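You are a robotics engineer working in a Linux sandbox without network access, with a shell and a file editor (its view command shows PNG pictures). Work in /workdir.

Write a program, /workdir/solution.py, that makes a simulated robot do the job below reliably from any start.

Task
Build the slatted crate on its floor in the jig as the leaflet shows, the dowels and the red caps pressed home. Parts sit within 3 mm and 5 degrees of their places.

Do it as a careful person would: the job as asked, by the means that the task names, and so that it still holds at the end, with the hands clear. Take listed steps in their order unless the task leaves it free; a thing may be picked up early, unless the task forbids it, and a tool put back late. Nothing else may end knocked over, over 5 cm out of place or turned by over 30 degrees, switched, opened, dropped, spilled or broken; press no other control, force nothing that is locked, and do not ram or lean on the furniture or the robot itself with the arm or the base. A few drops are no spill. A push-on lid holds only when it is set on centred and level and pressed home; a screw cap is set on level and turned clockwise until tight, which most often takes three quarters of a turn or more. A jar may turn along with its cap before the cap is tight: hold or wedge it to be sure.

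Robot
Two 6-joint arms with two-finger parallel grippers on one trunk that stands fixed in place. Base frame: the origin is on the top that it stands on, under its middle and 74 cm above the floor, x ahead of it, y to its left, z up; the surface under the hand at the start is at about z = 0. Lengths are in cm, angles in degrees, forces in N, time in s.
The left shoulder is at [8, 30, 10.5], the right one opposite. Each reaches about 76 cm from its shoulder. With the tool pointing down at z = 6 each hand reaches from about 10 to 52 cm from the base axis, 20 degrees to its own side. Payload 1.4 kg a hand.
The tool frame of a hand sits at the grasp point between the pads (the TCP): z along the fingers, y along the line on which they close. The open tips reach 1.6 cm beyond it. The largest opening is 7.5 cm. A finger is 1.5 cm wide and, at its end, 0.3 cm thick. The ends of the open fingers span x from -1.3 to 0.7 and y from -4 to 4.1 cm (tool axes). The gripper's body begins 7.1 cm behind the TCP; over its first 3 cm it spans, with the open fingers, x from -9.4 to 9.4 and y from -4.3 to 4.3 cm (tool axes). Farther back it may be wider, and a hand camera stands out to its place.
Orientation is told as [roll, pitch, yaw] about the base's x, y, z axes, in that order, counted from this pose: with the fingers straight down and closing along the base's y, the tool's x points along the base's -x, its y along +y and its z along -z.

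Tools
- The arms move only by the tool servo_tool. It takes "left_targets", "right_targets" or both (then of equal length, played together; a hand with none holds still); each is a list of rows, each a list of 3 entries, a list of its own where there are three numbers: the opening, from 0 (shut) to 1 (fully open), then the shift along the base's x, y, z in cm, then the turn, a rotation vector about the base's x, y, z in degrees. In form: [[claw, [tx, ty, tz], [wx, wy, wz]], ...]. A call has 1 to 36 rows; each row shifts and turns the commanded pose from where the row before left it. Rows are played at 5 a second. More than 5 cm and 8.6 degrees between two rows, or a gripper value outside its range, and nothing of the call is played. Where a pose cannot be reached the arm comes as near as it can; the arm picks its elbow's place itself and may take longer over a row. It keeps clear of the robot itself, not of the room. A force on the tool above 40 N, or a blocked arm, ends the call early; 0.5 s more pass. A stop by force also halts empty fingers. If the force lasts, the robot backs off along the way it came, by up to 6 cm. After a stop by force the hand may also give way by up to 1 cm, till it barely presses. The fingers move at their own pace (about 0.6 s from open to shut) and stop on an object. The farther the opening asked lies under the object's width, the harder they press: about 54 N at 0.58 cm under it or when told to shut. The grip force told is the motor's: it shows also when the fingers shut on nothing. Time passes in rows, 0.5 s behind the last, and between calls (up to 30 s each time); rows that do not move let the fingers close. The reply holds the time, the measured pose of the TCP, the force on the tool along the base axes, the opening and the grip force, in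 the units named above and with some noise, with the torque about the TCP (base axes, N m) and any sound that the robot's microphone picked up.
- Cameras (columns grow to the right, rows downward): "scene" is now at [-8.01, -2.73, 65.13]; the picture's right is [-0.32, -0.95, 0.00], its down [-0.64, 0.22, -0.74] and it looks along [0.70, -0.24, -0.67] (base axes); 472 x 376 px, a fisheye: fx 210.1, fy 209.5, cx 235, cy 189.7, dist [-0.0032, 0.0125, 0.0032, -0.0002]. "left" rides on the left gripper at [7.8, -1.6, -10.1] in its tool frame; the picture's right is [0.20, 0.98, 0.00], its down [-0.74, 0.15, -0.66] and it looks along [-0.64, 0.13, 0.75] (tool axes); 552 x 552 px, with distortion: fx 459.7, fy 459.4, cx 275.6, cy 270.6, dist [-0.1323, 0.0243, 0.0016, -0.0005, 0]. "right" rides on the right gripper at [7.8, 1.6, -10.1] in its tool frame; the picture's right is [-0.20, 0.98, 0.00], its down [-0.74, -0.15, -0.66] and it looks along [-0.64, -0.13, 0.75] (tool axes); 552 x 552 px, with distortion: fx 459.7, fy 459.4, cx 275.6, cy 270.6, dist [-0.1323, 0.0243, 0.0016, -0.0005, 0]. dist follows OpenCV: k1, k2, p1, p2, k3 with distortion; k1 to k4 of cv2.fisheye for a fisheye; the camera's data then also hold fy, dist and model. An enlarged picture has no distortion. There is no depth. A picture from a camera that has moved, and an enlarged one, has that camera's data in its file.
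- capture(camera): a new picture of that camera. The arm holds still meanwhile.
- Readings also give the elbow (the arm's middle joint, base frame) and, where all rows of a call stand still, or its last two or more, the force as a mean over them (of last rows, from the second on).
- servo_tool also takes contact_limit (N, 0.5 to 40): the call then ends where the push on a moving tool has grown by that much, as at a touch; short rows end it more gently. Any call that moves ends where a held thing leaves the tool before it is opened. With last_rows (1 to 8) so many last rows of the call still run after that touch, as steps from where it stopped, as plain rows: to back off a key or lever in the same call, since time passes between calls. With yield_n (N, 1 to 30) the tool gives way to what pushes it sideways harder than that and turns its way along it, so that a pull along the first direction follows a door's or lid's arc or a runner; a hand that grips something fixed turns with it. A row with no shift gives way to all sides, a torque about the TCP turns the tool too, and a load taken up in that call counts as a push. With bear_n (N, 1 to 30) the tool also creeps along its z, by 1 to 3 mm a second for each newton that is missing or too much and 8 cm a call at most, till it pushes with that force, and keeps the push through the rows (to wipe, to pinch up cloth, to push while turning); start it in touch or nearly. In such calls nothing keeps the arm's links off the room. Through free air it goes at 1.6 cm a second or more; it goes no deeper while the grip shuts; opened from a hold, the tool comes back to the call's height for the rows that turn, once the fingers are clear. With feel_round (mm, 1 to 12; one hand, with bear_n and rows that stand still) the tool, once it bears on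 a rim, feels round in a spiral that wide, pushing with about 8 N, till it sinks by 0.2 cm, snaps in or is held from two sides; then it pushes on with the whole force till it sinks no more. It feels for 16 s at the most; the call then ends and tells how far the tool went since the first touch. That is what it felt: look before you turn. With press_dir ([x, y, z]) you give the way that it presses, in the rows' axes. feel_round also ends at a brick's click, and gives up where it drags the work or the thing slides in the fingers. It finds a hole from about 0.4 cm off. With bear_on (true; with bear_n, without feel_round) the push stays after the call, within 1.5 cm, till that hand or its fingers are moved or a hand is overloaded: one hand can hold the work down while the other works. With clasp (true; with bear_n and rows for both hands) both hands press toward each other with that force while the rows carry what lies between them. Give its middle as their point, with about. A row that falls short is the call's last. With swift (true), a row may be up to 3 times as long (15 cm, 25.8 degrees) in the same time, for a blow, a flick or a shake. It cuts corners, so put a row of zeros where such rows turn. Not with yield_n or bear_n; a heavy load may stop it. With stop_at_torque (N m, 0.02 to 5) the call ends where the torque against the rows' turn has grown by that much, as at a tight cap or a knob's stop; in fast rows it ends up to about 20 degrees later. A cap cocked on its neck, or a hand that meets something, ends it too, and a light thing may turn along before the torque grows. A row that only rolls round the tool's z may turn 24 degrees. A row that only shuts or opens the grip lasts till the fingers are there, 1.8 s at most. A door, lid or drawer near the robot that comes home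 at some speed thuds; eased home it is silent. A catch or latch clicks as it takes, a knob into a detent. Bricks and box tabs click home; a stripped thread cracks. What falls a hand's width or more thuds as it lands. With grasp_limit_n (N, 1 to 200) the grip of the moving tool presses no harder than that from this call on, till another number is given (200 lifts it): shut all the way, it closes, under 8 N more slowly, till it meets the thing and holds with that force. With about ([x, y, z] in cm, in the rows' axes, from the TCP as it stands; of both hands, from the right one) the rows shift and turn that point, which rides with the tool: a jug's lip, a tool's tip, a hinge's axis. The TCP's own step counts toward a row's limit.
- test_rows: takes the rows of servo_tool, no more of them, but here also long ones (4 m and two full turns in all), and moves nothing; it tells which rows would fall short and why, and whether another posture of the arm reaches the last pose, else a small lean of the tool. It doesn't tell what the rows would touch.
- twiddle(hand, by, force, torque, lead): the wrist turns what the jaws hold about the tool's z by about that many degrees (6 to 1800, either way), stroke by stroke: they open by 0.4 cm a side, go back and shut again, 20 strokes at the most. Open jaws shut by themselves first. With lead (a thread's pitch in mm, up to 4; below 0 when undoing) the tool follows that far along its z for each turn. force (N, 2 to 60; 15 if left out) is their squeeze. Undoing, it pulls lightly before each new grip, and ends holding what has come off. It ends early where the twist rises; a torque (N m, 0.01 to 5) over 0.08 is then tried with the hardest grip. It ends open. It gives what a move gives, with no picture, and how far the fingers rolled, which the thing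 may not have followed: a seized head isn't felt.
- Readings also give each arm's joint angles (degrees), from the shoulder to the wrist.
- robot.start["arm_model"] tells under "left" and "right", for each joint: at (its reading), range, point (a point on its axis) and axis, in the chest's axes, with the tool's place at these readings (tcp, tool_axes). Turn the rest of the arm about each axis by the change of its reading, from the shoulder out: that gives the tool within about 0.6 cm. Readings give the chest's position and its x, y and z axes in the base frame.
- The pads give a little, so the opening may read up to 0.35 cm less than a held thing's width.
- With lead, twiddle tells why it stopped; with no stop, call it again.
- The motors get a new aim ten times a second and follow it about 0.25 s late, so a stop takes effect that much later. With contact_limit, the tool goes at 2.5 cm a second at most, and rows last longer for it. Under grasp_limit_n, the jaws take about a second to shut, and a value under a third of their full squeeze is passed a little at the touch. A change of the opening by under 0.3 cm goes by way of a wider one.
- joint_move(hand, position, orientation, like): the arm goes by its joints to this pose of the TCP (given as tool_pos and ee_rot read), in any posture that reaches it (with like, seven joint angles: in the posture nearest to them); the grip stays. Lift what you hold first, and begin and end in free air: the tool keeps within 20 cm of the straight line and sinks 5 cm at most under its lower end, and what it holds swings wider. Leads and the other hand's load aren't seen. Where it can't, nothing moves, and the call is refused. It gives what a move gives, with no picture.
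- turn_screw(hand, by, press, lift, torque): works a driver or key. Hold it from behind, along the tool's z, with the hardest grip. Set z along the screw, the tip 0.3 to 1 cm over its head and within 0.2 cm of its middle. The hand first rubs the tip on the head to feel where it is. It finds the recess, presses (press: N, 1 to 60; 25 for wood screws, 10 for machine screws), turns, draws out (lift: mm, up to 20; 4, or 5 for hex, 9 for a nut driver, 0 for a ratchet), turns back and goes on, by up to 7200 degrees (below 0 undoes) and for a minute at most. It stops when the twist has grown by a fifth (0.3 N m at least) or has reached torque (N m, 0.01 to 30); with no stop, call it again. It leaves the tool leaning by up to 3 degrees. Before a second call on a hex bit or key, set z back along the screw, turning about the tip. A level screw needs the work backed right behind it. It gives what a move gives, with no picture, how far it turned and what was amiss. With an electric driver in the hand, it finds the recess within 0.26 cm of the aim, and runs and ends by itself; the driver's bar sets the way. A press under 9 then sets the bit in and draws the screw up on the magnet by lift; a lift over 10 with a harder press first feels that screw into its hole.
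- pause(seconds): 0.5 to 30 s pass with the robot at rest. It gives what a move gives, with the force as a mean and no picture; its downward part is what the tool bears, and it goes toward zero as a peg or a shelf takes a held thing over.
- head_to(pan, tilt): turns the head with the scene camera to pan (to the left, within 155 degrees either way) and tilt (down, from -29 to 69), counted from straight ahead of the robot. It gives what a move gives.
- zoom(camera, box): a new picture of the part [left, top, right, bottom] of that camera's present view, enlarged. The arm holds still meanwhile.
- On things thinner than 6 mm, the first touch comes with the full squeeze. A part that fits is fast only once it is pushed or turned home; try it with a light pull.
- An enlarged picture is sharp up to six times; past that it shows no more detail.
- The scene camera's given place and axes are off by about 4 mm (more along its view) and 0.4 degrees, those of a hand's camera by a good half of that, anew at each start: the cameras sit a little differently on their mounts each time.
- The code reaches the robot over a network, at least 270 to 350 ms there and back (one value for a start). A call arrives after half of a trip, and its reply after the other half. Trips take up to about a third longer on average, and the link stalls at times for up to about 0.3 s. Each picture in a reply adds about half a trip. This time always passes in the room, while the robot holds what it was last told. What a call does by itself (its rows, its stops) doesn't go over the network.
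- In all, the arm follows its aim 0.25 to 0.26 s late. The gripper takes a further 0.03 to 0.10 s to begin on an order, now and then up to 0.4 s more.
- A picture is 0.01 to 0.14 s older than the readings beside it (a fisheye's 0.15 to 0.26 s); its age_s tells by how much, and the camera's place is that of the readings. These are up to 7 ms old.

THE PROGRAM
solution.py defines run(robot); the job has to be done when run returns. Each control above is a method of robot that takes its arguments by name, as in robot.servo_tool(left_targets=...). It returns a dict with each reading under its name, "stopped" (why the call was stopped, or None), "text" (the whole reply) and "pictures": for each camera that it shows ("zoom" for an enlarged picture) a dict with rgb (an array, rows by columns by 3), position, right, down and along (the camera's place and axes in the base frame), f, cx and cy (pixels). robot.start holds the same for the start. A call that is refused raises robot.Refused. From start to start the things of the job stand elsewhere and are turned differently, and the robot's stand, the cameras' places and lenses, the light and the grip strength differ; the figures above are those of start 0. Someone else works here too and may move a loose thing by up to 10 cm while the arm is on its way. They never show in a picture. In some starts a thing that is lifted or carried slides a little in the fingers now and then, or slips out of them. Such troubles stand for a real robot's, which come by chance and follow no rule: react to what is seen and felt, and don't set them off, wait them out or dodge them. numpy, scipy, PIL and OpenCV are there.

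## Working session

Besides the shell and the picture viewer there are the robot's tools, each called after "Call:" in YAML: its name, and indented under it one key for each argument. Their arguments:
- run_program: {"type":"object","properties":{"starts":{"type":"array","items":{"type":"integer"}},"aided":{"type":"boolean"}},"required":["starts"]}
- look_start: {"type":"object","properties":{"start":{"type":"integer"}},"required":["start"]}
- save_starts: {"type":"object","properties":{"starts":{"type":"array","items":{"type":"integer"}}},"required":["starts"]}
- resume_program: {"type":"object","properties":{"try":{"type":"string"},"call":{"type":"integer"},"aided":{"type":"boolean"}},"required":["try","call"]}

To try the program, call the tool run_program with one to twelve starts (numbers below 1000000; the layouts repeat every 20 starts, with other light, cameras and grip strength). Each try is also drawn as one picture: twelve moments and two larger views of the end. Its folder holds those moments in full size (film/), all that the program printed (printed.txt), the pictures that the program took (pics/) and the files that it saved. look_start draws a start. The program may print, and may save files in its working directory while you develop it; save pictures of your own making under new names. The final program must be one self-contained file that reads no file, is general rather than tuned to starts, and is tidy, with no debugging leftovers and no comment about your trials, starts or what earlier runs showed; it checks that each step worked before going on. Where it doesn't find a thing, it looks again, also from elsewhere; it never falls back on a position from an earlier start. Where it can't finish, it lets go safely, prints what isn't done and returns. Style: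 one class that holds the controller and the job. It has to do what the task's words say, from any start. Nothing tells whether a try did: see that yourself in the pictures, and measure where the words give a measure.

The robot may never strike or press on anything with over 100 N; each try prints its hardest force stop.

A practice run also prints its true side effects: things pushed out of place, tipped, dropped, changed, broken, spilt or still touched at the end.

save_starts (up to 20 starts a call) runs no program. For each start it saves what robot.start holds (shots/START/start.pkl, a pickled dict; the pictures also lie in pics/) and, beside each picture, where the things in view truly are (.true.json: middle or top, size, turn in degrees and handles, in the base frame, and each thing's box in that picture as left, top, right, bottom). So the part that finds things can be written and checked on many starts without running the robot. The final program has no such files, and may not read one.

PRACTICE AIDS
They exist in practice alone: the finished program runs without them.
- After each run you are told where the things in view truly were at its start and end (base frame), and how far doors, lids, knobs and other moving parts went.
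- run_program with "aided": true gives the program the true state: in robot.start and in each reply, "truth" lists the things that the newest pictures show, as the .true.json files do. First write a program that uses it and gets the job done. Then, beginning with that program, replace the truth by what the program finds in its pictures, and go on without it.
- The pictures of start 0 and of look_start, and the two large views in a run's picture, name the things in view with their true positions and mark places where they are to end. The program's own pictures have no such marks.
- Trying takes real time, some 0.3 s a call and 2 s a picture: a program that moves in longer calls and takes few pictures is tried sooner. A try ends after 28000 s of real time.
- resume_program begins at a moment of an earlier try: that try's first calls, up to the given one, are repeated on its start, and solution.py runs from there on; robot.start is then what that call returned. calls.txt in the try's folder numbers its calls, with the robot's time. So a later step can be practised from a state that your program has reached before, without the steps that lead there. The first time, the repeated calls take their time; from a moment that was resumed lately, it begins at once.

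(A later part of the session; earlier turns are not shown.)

```bash
cd /workdir && wc -l src/*.py && cat mk.py ed.py sdry.sh
```

```text
   306 src/a_geo.py
   128 src/b_parts.py
   158 src/c_vis.py
   220 src/d_map.py
    71 src/e_grips.py
   250 src/k_model.py
   188 src/l_move.py
   270 src/m_look.py
   210 src/n_handle.py
   275 src/p_job.py
    73 src/z_dev.py
  2149 total
import sys,glob,base64,zlib
s=''.join(open(f).read() for f in sorted(glob.glob('/workdir/src/[a-w]_*.py')))
if 'final' in sys.argv: s=''.join(l for l in s.splitlines(True) if '#DEV' not in l)
else:
    s+=open('/workdir/src/z_dev.py').read()
    for a in sys.argv[1:]:
        if a.endswith('.pkl'): s=s.replace('RESUME=None','RESUME=%r'%base64.b64encode(zlib.compress(open(a,'rb').read())))
        elif a.isdigit(): s=s.replace('STOP_AFTER=99','STOP_AFTER='+a)
        else: s+=open(a).read()
compile(s,'s','exec'); open('/workdir/solution.py','w').write(s); print(len(s.splitlines()),'lines')
def sub(p,a,b):
    import glob
    p=glob.glob('/workdir/src/'+p+'*')[0]; s=open(p).read(); assert s.count(a)==1,(p,a,s.count(a)); open(p,'w').write(s.replace(a,b))
def put(p,name,text):
    """replace a function or method by name"""
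    import glob,re
    p=glob.glob('/workdir/src/'+p+'*')[0]; L=open(p).read().split('\n')
    i=[k for k,l in enumerate(L) if re.match(r'(    )?def '+name+r'\(',l)]; assert len(i)==1,(name,i); i=i[0]
    ind=len(L[i])-len(L[i].lstrip()); j=i+1
    while j<len(L) and (not L[j].strip() or len(L[j])-len(L[j].lstrip())>ind): j+=1
    k=j
    while not L[k-1].strip(): k-=1
    L[i:(k if text else j)]=text.strip('\n').split('\n') if text else []
    open(p,'w').write('\n'.join(L))
timeout 550 python dry.py 0 1 2 3 4 5 > o1.txt 2>&1 & timeout 550 python dry.py 7 10 11 12 13 15 > o2.txt 2>&1; wait; cat o1.txt o2.txt | grep -v '^    '
```

```bash
cd /workdir && cat src/n_handle.py src/p_job.py
```

```text
    # ------------------------------------------------------------ picking up and putting down

    def way_out(self, arm, T, moves, gap, balls, margin):
        """The first of these moves (inward, up) that takes the tool clear from a pose; the pose it ends in."""
        inward = unit((FOOT[arm.hand] - T[:3, 3]) * [1, 1, 0])
        for back, up, tilt in moves:
            end = pose(turn(np.cross(EZ, inward) * tilt * DEG) @ T[:3, :3], T[:3, 3] + back * inward + up * EZ)
            if self.posture(arm, end, [gap], balls, margin) is not None and all(
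                    self.posture(arm, U, [gap], balls, 0.15) is not None for U in straight(T, end, 1.2)[:-1]):
                return end
        return None

    def plan_pick(self, arm, thing, hold, scene, skews=(0,)):
        """The cheapest way for an arm to get this hold on a thing where it lies, or None."""
        shape, options = thing.shape, []
        for cost, T in grasps(shape, self.where(thing), hold, skews):
            q = self.posture(arm, T, [], None)
            if q is not None:
                options.append((cost + strain(q) / 2, T))
        width = width_of(shape)
        for cost, T in sorted(options, key=lambda entry: entry[0]):
            if self.posture(arm, T, [width], scene.others, 0.25) is None:
                continue
            across = np.abs(T[:3, 1] @ self.where(thing)[:3, :3])
            gaps = [7.0] if shape.reach and across[0] > 0.1 else [3.6] if across[2] > 0.07 else [4.4, 3.6]
            for gap in gaps:
                if self.posture(arm, T, [gap], scene.all, 0.25) is not None:
                    above = self.way_out(arm, T, APPROACHES, gap, scene.all, 1.1)
                    lifts = [(0, RACK_TOP + 0.6 - self.where(thing)[2, 3], 0)] if shape.name == "dowel" else APPROACHES
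                    lift = None if above is None else self.way_out(arm, T, lifts, width, scene.others, 0.3)
                    if lift is not None:
                        return Record(cost=cost, arm=arm, thing=thing, gap=gap, above=above, lift=lift, grasp=T)
        return None

    def plan_place(self, arm, shape, hold, goal, balls):
        """The best pose like the goal at which an arm with this hold can work, with its cost; or None."""
        options = []
        for T in alike(shape, goal.T):
            postures = [self.posture(arm, shifted(T, rise * EZ) @ hold, [], None) for rise in goal.rises]
            if all(q is not None for q in postures):
                options.append((max(strain(q) for q in postures), T, postures))
        for cost, T, postures in sorted(options, key=lambda entry: entry[0]):
            if all(self.room(arm, q, width_of(shape) + extra, balls) > 0.2 for q in postures for extra in (0, 1)):
                return cost, T
        return None

    def plan_fetch(self, things, goal=None, skews=(0,)):
        """The cheapest pick of one of these things; with a goal, one whose hold also serves there."""
        best = None
        for thing in things:
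            scene = Record(all=self.obstacles(), others=self.obstacles(thing))
            for arm, (cost, hold) in itertools.product(self.arms.values(), holds(thing.shape)):
                if size(self.where(thing)[:3, 3] - FOOT[arm.hand]) > 74 or (best and cost >= best.cost):
                    continue
                place = self.plan_place(arm, thing.shape, hold, goal, scene.others) if goal else (0.0,)
                if place is None or (best and cost + place[0] >= best.cost):
                    continue
                pick = self.plan_pick(arm, thing, hold, scene, skews)
                if pick is not None:
                    pick.cost += cost + place[0]
                    best = pick if best is None or pick.cost < best.cost else best
        return best

    def loosen_lying(self, thing, shift, angle):
        if thing.shape.name == "dowel":
            self.loosen(thing, (shift / 5, shift / 5, 0), (angle, angle, 0))
        else:
            self.loosen(thing, (shift, shift, 0), (0, 0, angle), axes=self.where(thing)[:3, :3].T)

    def pick(self, plan, lift=True):
        """Looks at the thing from close by, grips it, lifts it, and sees how it lies in the fingers."""
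        arm, thing = plan.arm, plan.thing
        planned = self.where(thing)
        self.make_way(arm, [joints_for(arm, T) for T in (plan.above, plan.grasp, plan.lift)])
        self.travel(arm, joints_for(arm, plan.above), plan.gap)
        view = self.hand_view(arm)
        self.study(view, thing)
        self.loosen_lying(thing, 0.15, DEG)
        seen = self.sight(view, thing, 0.35)
        if not seen:
            self.loosen_lying(thing, 0.6, 3 * DEG)
            seen = self.sight(view, thing, 0.4) or self.sight(self.scene_view(planned[:3, 3], 15), thing, 0.4)
        if not seen:
            thing.missed = True
            raise RuntimeError(f"the {thing.shape.name} isn't where it was")
        change = self.where(thing) @ inverse(planned)
        if size((change @ plan.grasp - plan.grasp)[:3, 3]) > 1.0:
            raise RuntimeError(f"the {thing.shape.name} has moved")
        grasp = change @ plan.grasp
        self.glide(arm, straight(change @ plan.above, grasp, 2.0)[0])
        self.glide(arm, grasp)
        self.settle(arm, grasp, [EZ], 0.07)
        self.grip(arm, thing)
        if lift:
            self.glide(arm, change @ plan.lift, 0.8)
            self.check_load(arm)

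    def grip(self, arm, thing):
        """Shuts the fingers on a thing, which centres it between the pads and squares it to them."""
        self.set_fingers(arm, 0.0)
        if abs(arm.gap + 0.12 - width_of(thing.shape)) > 0.3:
            self.set_fingers(arm, 0.0)
        if abs(arm.gap + 0.12 - width_of(thing.shape)) > 0.3:
            thing.missed = True
            raise RuntimeError(f"the fingers didn't close on the {thing.shape.name}")
        tool = self.where(arm)
        T = inverse(tool) @ self.where(thing)
        across = T[:3, 1] * np.sign(T[1, 1]) if thing.shape.reach else unit(EY - T[:3, 2] * T[1, 2])
        axis = np.cross(across, EY)
        pivot = EZ + across * ((T[:3, 3] - EZ) @ across)
        R = turn(unit(axis) * math.asin(size(axis)))
        T = pose(R, pivot * [1, 0, 1] - R @ pivot) @ T
        self.attach(thing, arm, tool @ T, 0.03, 0.7 * DEG)
        arm.load = thing
        self.loosen_load(arm, 0.12, 1.5 * DEG)

    def loosen_load(self, arm, shift, angle):
        """A held thing can slide along the pads and turn about the line between them."""
        self.loosen(arm.load, (shift, 0.003, shift), (angle / 15, angle, angle / 15), axes=arm.load.T[:3, :3].T)

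    def check_load(self, arm):
        """Makes sure that the hand still has its load and finds its pose in the fingers; returns the picture."""
        thing = arm.load
        if arm.gap < width_of(thing.shape) - 0.5:
            raise RuntimeError(f"the {thing.shape.name} slipped out of the fingers")
        view = self.hand_view(arm)
        for shift, angle in ((0.03, 0.4), (0.4, 4), (1.2, 12)):
            self.loosen_load(arm, shift, angle * DEG)
            if self.sight(view, thing, 0.3) is not False:
                return view
        raise RuntimeError(f"the {thing.shape.name} lies askew in the fingers")

    def release(self, arm, parent, T, shift, angle):
        """Opens the fingers a little; the thing is then expected at the pose T."""
        thing, arm.load = arm.load, None
        self.attach(thing, parent, T, shift, angle)
        self.set_fingers(arm, width_of(thing.shape) + 1.0)

    def withdraw(self, arm):
        """Opens the fingers as far as there is room and takes the hand straight out from the work."""
        balls, q, T = self.obstacles(), self.true_joints(arm), self.where(arm)
        gap = max((arm.opening, 3.8, 4.6), key=lambda gap: round(self.room(arm, q, gap, balls), 1) + gap / 100)
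        if gap > arm.opening + 0.3:
            self.set_fingers(arm, gap)
        for margin in (1.0, 0.3):
            out = self.way_out(arm, T, APPROACHES, arm.opening, balls, margin)
            if out is not None:
                break
        else:
            out = tool_pose(arm, q + DETOURS[0])
        self.make_way(arm, [joints_for(arm, out)])
        self.glide(arm, out, 1.2, learn=False)

    def fetch(self, kind, goal):
        """Gets a part of this kind in hand, held so that it can go to the goal, by way of the table if need be."""
        for _ in range(4):
            plan = self.plan_fetch(self.loose(kind), goal) or self.plan_fetch(self.loose(kind))
            plan = plan or self.plan_fetch(self.loose(kind), skews=(-32, -20, 20, 32))
            if plan is None:
                raise RuntimeError(f"no {kind} can be reached")
            self.pick(plan)
            if self.plan_place(plan.arm, plan.thing.shape, inverse(plan.thing.T), goal, self.obstacles()):
                return plan.arm
            self.set_down(plan.arm, goal)
        raise RuntimeError(f"no hold on the {kind} serves")

    def bare_spots(self, shape):
        """Poses in which a part can lie on the bare table with room round it."""
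        balls = self.obstacles()
        taken = KDTree(np.r_[balls[balls[:, 2] < 8, :2], self.unsafe[:, :2]])
        line = np.outer(np.linspace(-1, 1, 9), (shape.reach + 0.8) * EX)
        spots, found = lattice((9, -66, 0), (54, 66, 0), 3.0) - shape.hull[:, 2].min() * EZ, []
        for yaw in np.arange(0, 180, 22.5 if shape.reach else 180) * DEG:
            room = taken.query((spots[:, None] + carry(hinge(2, yaw), line))[..., :2])[0].min(1)
            found += [(max(0.0, 5.5 - r), hinge(2, yaw, p)) for p, r in zip(spots, room) if r > 3.4]
        return found

    def set_down(self, arm, goal=None):
        """Lays the load on the table, where possible so that it can be picked from there for the goal."""
        thing, hand, balls = arm.load, arm.hand, self.obstacles()
        taker = self.nearest_arms(goal.T[:3, 3])[0].hand if goal else hand
        held, best, tried = thing.T, None, 0

        def rank(entry):
            p = entry[1][:3, 3]
            radial = abs(unit(p - FOOT[taker]) @ entry[1][:3, 0])
            return 3 * entry[0] + abs(size(p - FOOT[taker]) - 34) + abs(size(p - FOOT[hand]) - 36) / 2 - 6 * radial

        for _, spot in sorted(self.bare_spots(thing.shape), key=rank):
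            place = self.plan_place(arm, thing.shape, inverse(held), Record(T=spot, rises=(4.5, 0.3)), balls)
            if place is None:
                continue
            thing.parent, thing.T, arm.load = None, spot, None
            plan = goal and self.plan_fetch([thing], goal)
            thing.parent, thing.T, arm.load = arm, held, thing
            cost, tried = plan.cost if plan else 99, tried + 1
            best = (cost, place[1]) if best is None or cost < best[0] else best
            if goal is None or best[0] < 2 + tried / 3 or tried > 30:
                break
        if best is None:
            raise RuntimeError(f"there is no room to put the {thing.shape.name} down")
        spot = best[1]
        self.make_way(arm, [joints_for(arm, spot @ inverse(held))])
        self.travel(arm, joints_for(arm, shifted(spot, 4.5 * EZ) @ inverse(held)))
        self.study(self.check_load(arm), thing)
        self.glide(arm, shifted(spot, 0.08 * EZ) @ inverse(thing.T), 0.8, learn=False)
        self.release(arm, None, spot, (0.3, 0.3, 0.01), (0.001, 0.001, 2 * DEG))
        self.withdraw(arm)
        self.study(self.hand_view(arm))

    # ------------------------------------------------------------ fitting the parts

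    def on_floor(self, point):
        return carry(self.floor.T, point)

    def dowel_top(self, socket):
        return carry(self.where(self.dowels[socket]), DOWEL_LENGTH * EZ)

    def disturb(self, sockets, lean):
        """After a touch the floor may have shifted in the jig, and these dowels may lean otherwise."""
        self.loosen(self.floor, (0.03, 0.03, 0), (0, 0, 0.15 * DEG))
        for socket, dowel in self.dowels.items():
            angle = lean if socket in sockets else lean / 2
            self.loosen(dowel, 0, (angle, angle, 0))
        for thing in self.things:
            if thing.parent is self.floor and thing.shape.reach:
                shift = 0.02 + lean * thing.T[2, 3] / 2
                self.loosen(thing, (shift, shift, 0), (0, 0, shift / thing.shape.reach))

    def bring(self, arm, goal, points):
        """Carries the load over its goal and posts the other hand to watch these points; returns the pose chosen."""
        thing = arm.load
        place = self.plan_place(arm, thing.shape, inverse(thing.T), goal, self.obstacles())
        if place is None:
            raise RuntimeError(f"the hold on the {thing.shape.name} doesn't serve")
        postures = [joints_for(arm, shifted(place[1], rise * EZ) @ inverse(thing.T)) for rise in goal.rises]
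        self.make_way(arm, postures)
        self.travel(arm, postures[0])
        self.watcher = self.arms[OTHER[arm.hand]]
        if not self.post(self.watcher, points, (24, 30, 37, 46), (12, 22, 34), heading(points.mean(0) + 9 * EX)):
            self.watcher = None
        self.loosen_load(arm, 0.1, DEG)
        self.watch(arm)
        return place[1]

    def watch(self, arm):
        """Sees the load and the work under it with every camera that is in place."""
        self.study(self.check_load(arm), arm.load)
        if self.watcher:
            self.study(self.hand_view(self.watcher))
        self.study(self.scene_view((2 * self.where(arm.load)[:3, 3] + self.on_floor(5 * EZ)) / 3, 15))

    def steer(self, arm, T, points, pace=0.5):
        """Takes the load to a pose, with most care for these points of it."""
        tool = T @ inverse(arm.load.T)
        self.glide(arm, tool, pace)
        self.settle(arm, tool, carry(arm.load.T, points))

    def line_up(self, arm, wanted, point, tolerance):
        """Steers and watches in turn until a point of the load is straight over the place it has in wanted()."""
        for attempt in range(6):
            self.steer(arm, wanted(), [point])
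            self.watch(arm)
            miss = carry(self.where(arm.load), point) - carry(wanted(), point)
            self.say("  line_up", miss * 10)  #DEV
            if size(miss * [1, 1, 0.5]) < tolerance * (1 + attempt / 6):
                return
        raise RuntimeError(f"the {arm.load.shape.name} won't line up")

    def lower(self, arm, depth):
        """Feeds the load straight down; returns the replies' text and how far it stayed behind."""
        T = shifted(self.where(arm), -depth * EZ)
        text = self.glide(arm, T, 0.25, learn=False)
        self.say("  lower", depth, (self.where(arm) - T)[:3, 3] * 10, self.reading[arm.hand + "_wrist_force"])  #DEV
        return text, self.where(arm)[2, 3] - T[2, 3]

    def press(self, arm):
        """Pushes the load down harder and harder, each joint giving its share, until it snaps in. Then eases off."""
        hand, told, start = arm.hand, arm.told, arm.q.copy()
        links = link_poses(told, start)
        lever = levers(arm, links, links[6][:3, 3])
        sinking = joints_for(told, shifted(links[6], -0.1 * EZ)) - start
        lag = np.where(np.abs(sinking) > 0.02 * DEG, arm.lag[(sinking > 0).astype(int), range(6)], arm.lag.mean(0))
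        snapped, rest = False, start
        for force in (8, 13, 17, 21, 25, 29, 33):
            snapped = "snap" in self.play(arm, [tool_pose(told, rest + lag + force * lever / STIFFNESS)])
            sunk = links[6][2, 3] - tool_pose(told, arm.q)[2, 3]
            rest = start + sinking * sunk / 0.1
            self.say("  press", force, snapped, (tool_pose(told, arm.q) - links[6])[:3, 3] * 10, self.reading[hand + "_wrist_force"], (arm.q - rest) / DEG)  #DEV
            if snapped or sunk > 1.2:
                break
        self.play(arm, [tool_pose(told, rest + arm.lag.mean(0))])
        return snapped

    def socket_goal(self, socket):
        return Record(T=pose(p=self.on_floor(SOCKETS[socket])), rises=(1.2, -DOWEL_DEPTH - 0.3))

    def stand_dowel(self, arm, socket):
        """Slides the held dowel into a socket of the floor, as far as it goes without force."""
        goal = self.socket_goal(socket)
        self.bring(arm, goal, goal.T[:3, 3] + lattice((-1.5, -1.5, 0), (1.5, 1.5, 6), 3))
        for _ in range(3):
            T = self.where(arm.load)
            self.line_up(arm, lambda: upright(T, self.on_floor(SOCKETS[socket] + HOVER * EZ)), np.zeros(3), 0.06)
            if self.lower(arm, HOVER + 0.5)[1] < 0.25:
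                self.study(self.check_load(arm), arm.load)
                foot = carry(inverse(self.floor.T), self.where(arm.load)[:3, 3]) - SOCKETS[socket]
                if foot[2] < -0.2 and size(foot[:2]) < 0.3:
                    self.lower(arm, DOWEL_DEPTH - SNAP_TRAVEL - 0.05 + foot[2])
                    return
            self.glide(arm, shifted(self.where(arm), 0.8 * EZ), 0.4, learn=False)
            self.disturb([], 0)
            self.loosen_load(arm, 0.1, 2 * DEG)
            self.watch(arm)
        raise RuntimeError("the dowel won't go into its hole")

    def leave_dowel(self, arm, socket, depth):
        """Sets the held dowel upright in its socket, lets go, and sees that it stands."""
        dowel = arm.load
        self.disturb([], 0)
        self.loosen_load(arm, 0.15, 2 * DEG)
        self.watch(arm)
        foot = self.on_floor(SOCKETS[socket] - depth * EZ)
        T = upright(self.where(dowel), foot)
        self.glide(arm, shifted(T, (self.where(dowel)[2, 3] - foot[2]) * EZ) @ inverse(dowel.T), 0.3, learn=False)
        self.release(arm, self.floor, T, (0.03, 0.03, 0.03 if dowel.fitted else 0.1), (1.5 * DEG, 1.5 * DEG, 0))
        self.withdraw(arm)
        self.disturb([], 0)
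        self.study(self.hand_view(arm))

    def fit_dowel(self, socket):
        """Gets a dowel into this socket, by way of another socket if no arm reaches both, and presses it home."""
        goal = self.socket_goal(socket)
        for _ in range(5):
            spare = self.loose("dowel")
            standing = [dowel for dowel in spare if dowel.parent is self.floor]
            there = [dowel for dowel in standing if size(dowel.T[:2, 3] - SOCKETS[socket, :2]) < 1]
            target, plan = socket, self.plan_fetch(there or standing or spare, goal)
            if plan is None and not standing:
                free = [k for k in range(len(SOCKETS)) if k not in self.dowels and k != socket]
                plans = [(k, self.plan_fetch(spare, self.socket_goal(k))) for k in free]
                target, plan = min(plans + [(socket, None)], key=lambda entry: entry[1].cost if entry[1] else 99)
            if plan is None:
                raise RuntimeError("no dowel can be brought to its hole")
            arm, dowel = plan.arm, plan.thing
            self.pick(plan, lift=not there)
            if not there:
                self.stand_dowel(arm, target)
            if target == socket and (there or self.where(arm)[2, 2] < -math.cos(23 * DEG)):
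                dowel.fitted = self.press(arm)
            if dowel.fitted:
                self.dowels[socket] = dowel
            self.leave_dowel(arm, target, DOWEL_DEPTH - (0 if dowel.fitted else SNAP_TRAVEL))
            if dowel.fitted:
                return
        raise RuntimeError("the dowel won't snap in")

    def fit_bar(self, kind, sockets, layer):
        """Threads a bar on two dowels, one end after the other, sets them upright with it and lets it down."""
        shape = SHAPES[kind]
        mouths = self.on_floor(SOCKETS[list(sockets)] + DOWEL_TOP * EZ)
        depth = DOWEL_TOP - layer * SLAT_THICK
        goal = Record(T=bar_pose(shape, *mouths, 1), rises=(1.2, -min(2.0, depth - 0.1)))
        arm = self.fetch(kind, goal)
        bar = arm.load
        self.study(self.scene_view(self.on_floor(6 * EZ), 16))
        over = self.bring(arm, goal, (mouths[:, None] + lattice((-1, -1, -3), (1, 1, 2), 2.5)).reshape(-1, 3))
        ends = np.sign((mouths - over[:3, 3]) @ over[:3, 0])
        self.thread(arm, dict(zip(ends, sockets)))
        level = bar_pose(shape, *self.on_floor(SOCKETS[list(sockets)] + DOWEL_TOP * EZ), ends[0])
        balls, sunk = self.obstacles(), min(1.0, depth - 0.1)
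        holes = np.outer((-1, 1), shape.reach * EX)
        self.steer(arm, shifted(level, -sunk * EZ), holes, 0.3)
        while sunk + 0.5 < min(depth, LOWEST_HOLD) and self.posture(
                arm, shifted(level, -(sunk + 0.5) * EZ) @ inverse(bar.T), (2.4, 3.4), balls, 0.4) is not None:
            sunk += 0.5
        self.glide(arm, shifted(level, -sunk * EZ) @ inverse(bar.T), 0.6, learn=False)
        bar.fitted = True
        self.release(arm, self.floor, shifted(level, -depth * EZ), (0.08, 0.08, 0.02), (0.002, 0.002, 0.4 * DEG))
        self.withdraw(arm)
        self.disturb(sockets, DEG)
        self.study(self.hand_view(self.watcher or arm))

    def thread(self, arm, socket_at):
        """Gets the tops of two dowels into the holes of the held bar; socket_at names the socket for each end."""
        bar, shape = arm.load, arm.load.shape

        def hole(end):
            return np.array([end * shape.reach, 0, -SLAT_THICK / 2])

        def tilted(end, here, there):
            return bar_pose(shape, self.dowel_top(socket_at[end]) + here * EZ,
                            self.dowel_top(socket_at[-end]) + there * EZ, end)

        def entered(end):
            miss = carry(self.where(bar), hole(end)) - self.dowel_top(socket_at[end])
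            self.say("  entered", end, miss * 10)  #DEV
            return miss[2] < -0.2 and size(miss[:2]) < 0.3

        def ease(end):
            q = joints_for(arm, tilted(end, HOVER, 2 * HOVER + BITE) @ inverse(bar.T))
            return -9 if q is None else min(joint_room(q), 6 * DEG) - carry(bar.T, hole(end))[0] * 1e-4

        first = max(socket_at, key=ease)
        for _ in range(4):
            self.line_up(arm, lambda: tilted(first, HOVER, 2 * HOVER + BITE), hole(first), 0.07)
            self.lower(arm, HOVER + BITE)
            self.disturb([socket_at[first]], 0.4 * DEG)
            self.loosen_load(arm, 0.03, 1.5 * DEG)
            self.study(self.check_load(arm), bar)
            if entered(first):
                self.disturb([socket_at[first]], 0.4 * DEG)
                self.loosen(self.dowels[socket_at[first]], 0, (1.5 * DEG, 1.5 * DEG, 0))
                self.line_up(arm, lambda: tilted(-first, HOVER, -BITE), hole(-first), 0.08)
                self.glide(arm, tilted(-first, -BITE, -BITE - 0.15) @ inverse(bar.T), 0.25, learn=False)
                self.disturb(socket_at.values(), 0.5 * DEG)
                self.loosen_load(arm, 0.03, 1.5 * DEG)
                self.watch(arm)
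                if entered(first) and entered(-first):
                    return
            self.glide(arm, shifted(self.where(arm), (BITE + 0.7) * EZ), 0.3, learn=False)
            self.disturb(socket_at.values(), DEG)
            self.loosen_load(arm, 0.1, 2 * DEG)
            self.watch(arm)
        raise RuntimeError(f"the {shape.name} won't go on its dowels")

    def fit_cap(self, socket):
        """Sets a cap on its dowel and presses it home."""
        dowel = self.dowels[socket]
        goal = Record(T=pose(p=self.dowel_top(socket)), rises=(1.2, 0.15 - CAP_DEPTH))
        arm = self.fetch("cap", goal)
        cap = arm.load
        self.bring(arm, goal, goal.T[:3, 3] + lattice((-1.5, -1.5, -1), (1.5, 1.5, 1.5), 1.5))
        for _ in range(4):
            T = self.where(cap)
            self.line_up(arm, lambda: upright(T, self.dowel_top(socket) + HOVER * EZ), np.zeros(3), 0.07)
            if self.lower(arm, HOVER + 0.55)[1] < 0.28:
                self.lower(arm, self.where(cap)[2, 3] - self.dowel_top(socket)[2] + CAP_DEPTH - SNAP_TRAVEL)
                break
            self.glide(arm, shifted(self.where(arm), 0.8 * EZ), 0.4, learn=False)
            self.disturb([socket], 0.5 * DEG)
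            self.loosen_load(arm, 0.1, 3 * DEG)
            self.watch(arm)
        else:
            raise RuntimeError("the cap won't go on its dowel")
        if not (self.press(arm) or self.press(arm)):
            raise RuntimeError("the cap won't snap on")
        cap.fitted, self.caps[socket] = True, cap
        T = self.where(cap)
        self.glide(arm, shifted(self.where(arm), (self.on_floor(SOCKETS[socket]) - T[:3, 3]) * [1, 1, 0]), 0.3, learn=False)
        self.release(arm, dowel, self.where(dowel) @ pose(p=(DOWEL_LENGTH - CAP_DEPTH) * EZ), 0.03, 0.5 * DEG)
        self.withdraw(arm)
        self.disturb([socket], DEG)
        self.study(self.hand_view(arm))

    # ------------------------------------------------------------ the job

    def steps(self):
        """The leaflet's steps: what to call, with which arguments, and how many parts are fitted after it."""
        rack = np.mean([dowel.T[:3, 3] for dowel in self.loose("dowel")], 0)
        near = FOOT[self.nearest_arms(rack)[0].hand]
        order = sorted(range(len(SOCKETS)), key=lambda k: -size(self.on_floor(SOCKETS[k]) - near))
        steps = [("a dowel", self.fit_dowel, (k,)) for k in order]
        for layer, kind in enumerate(LAYERS):
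            sides = SHORT_SIDES if layer % 2 else LONG_SIDES
            steps += [(f"a {kind} bar of layer {layer + 1}", self.fit_bar, (kind, side, layer)) for side in sides]
        return steps + [("a cap", self.fit_cap, (k,)) for k in range(len(SOCKETS))]

    def build(self):
        self.survey()
        self.todo = self.steps()
        self.work()

    def work(self):
        while self.todo:
            name, step, arguments = self.todo[0]
            step(*arguments)
            self.todo.pop(0)
        for arm in self.arms.values():
            self.park(arm)
        self.study(self.scene_view(self.on_floor(6 * EZ), 16))


def run(robot):
    CrateBuilder(robot).build()
```

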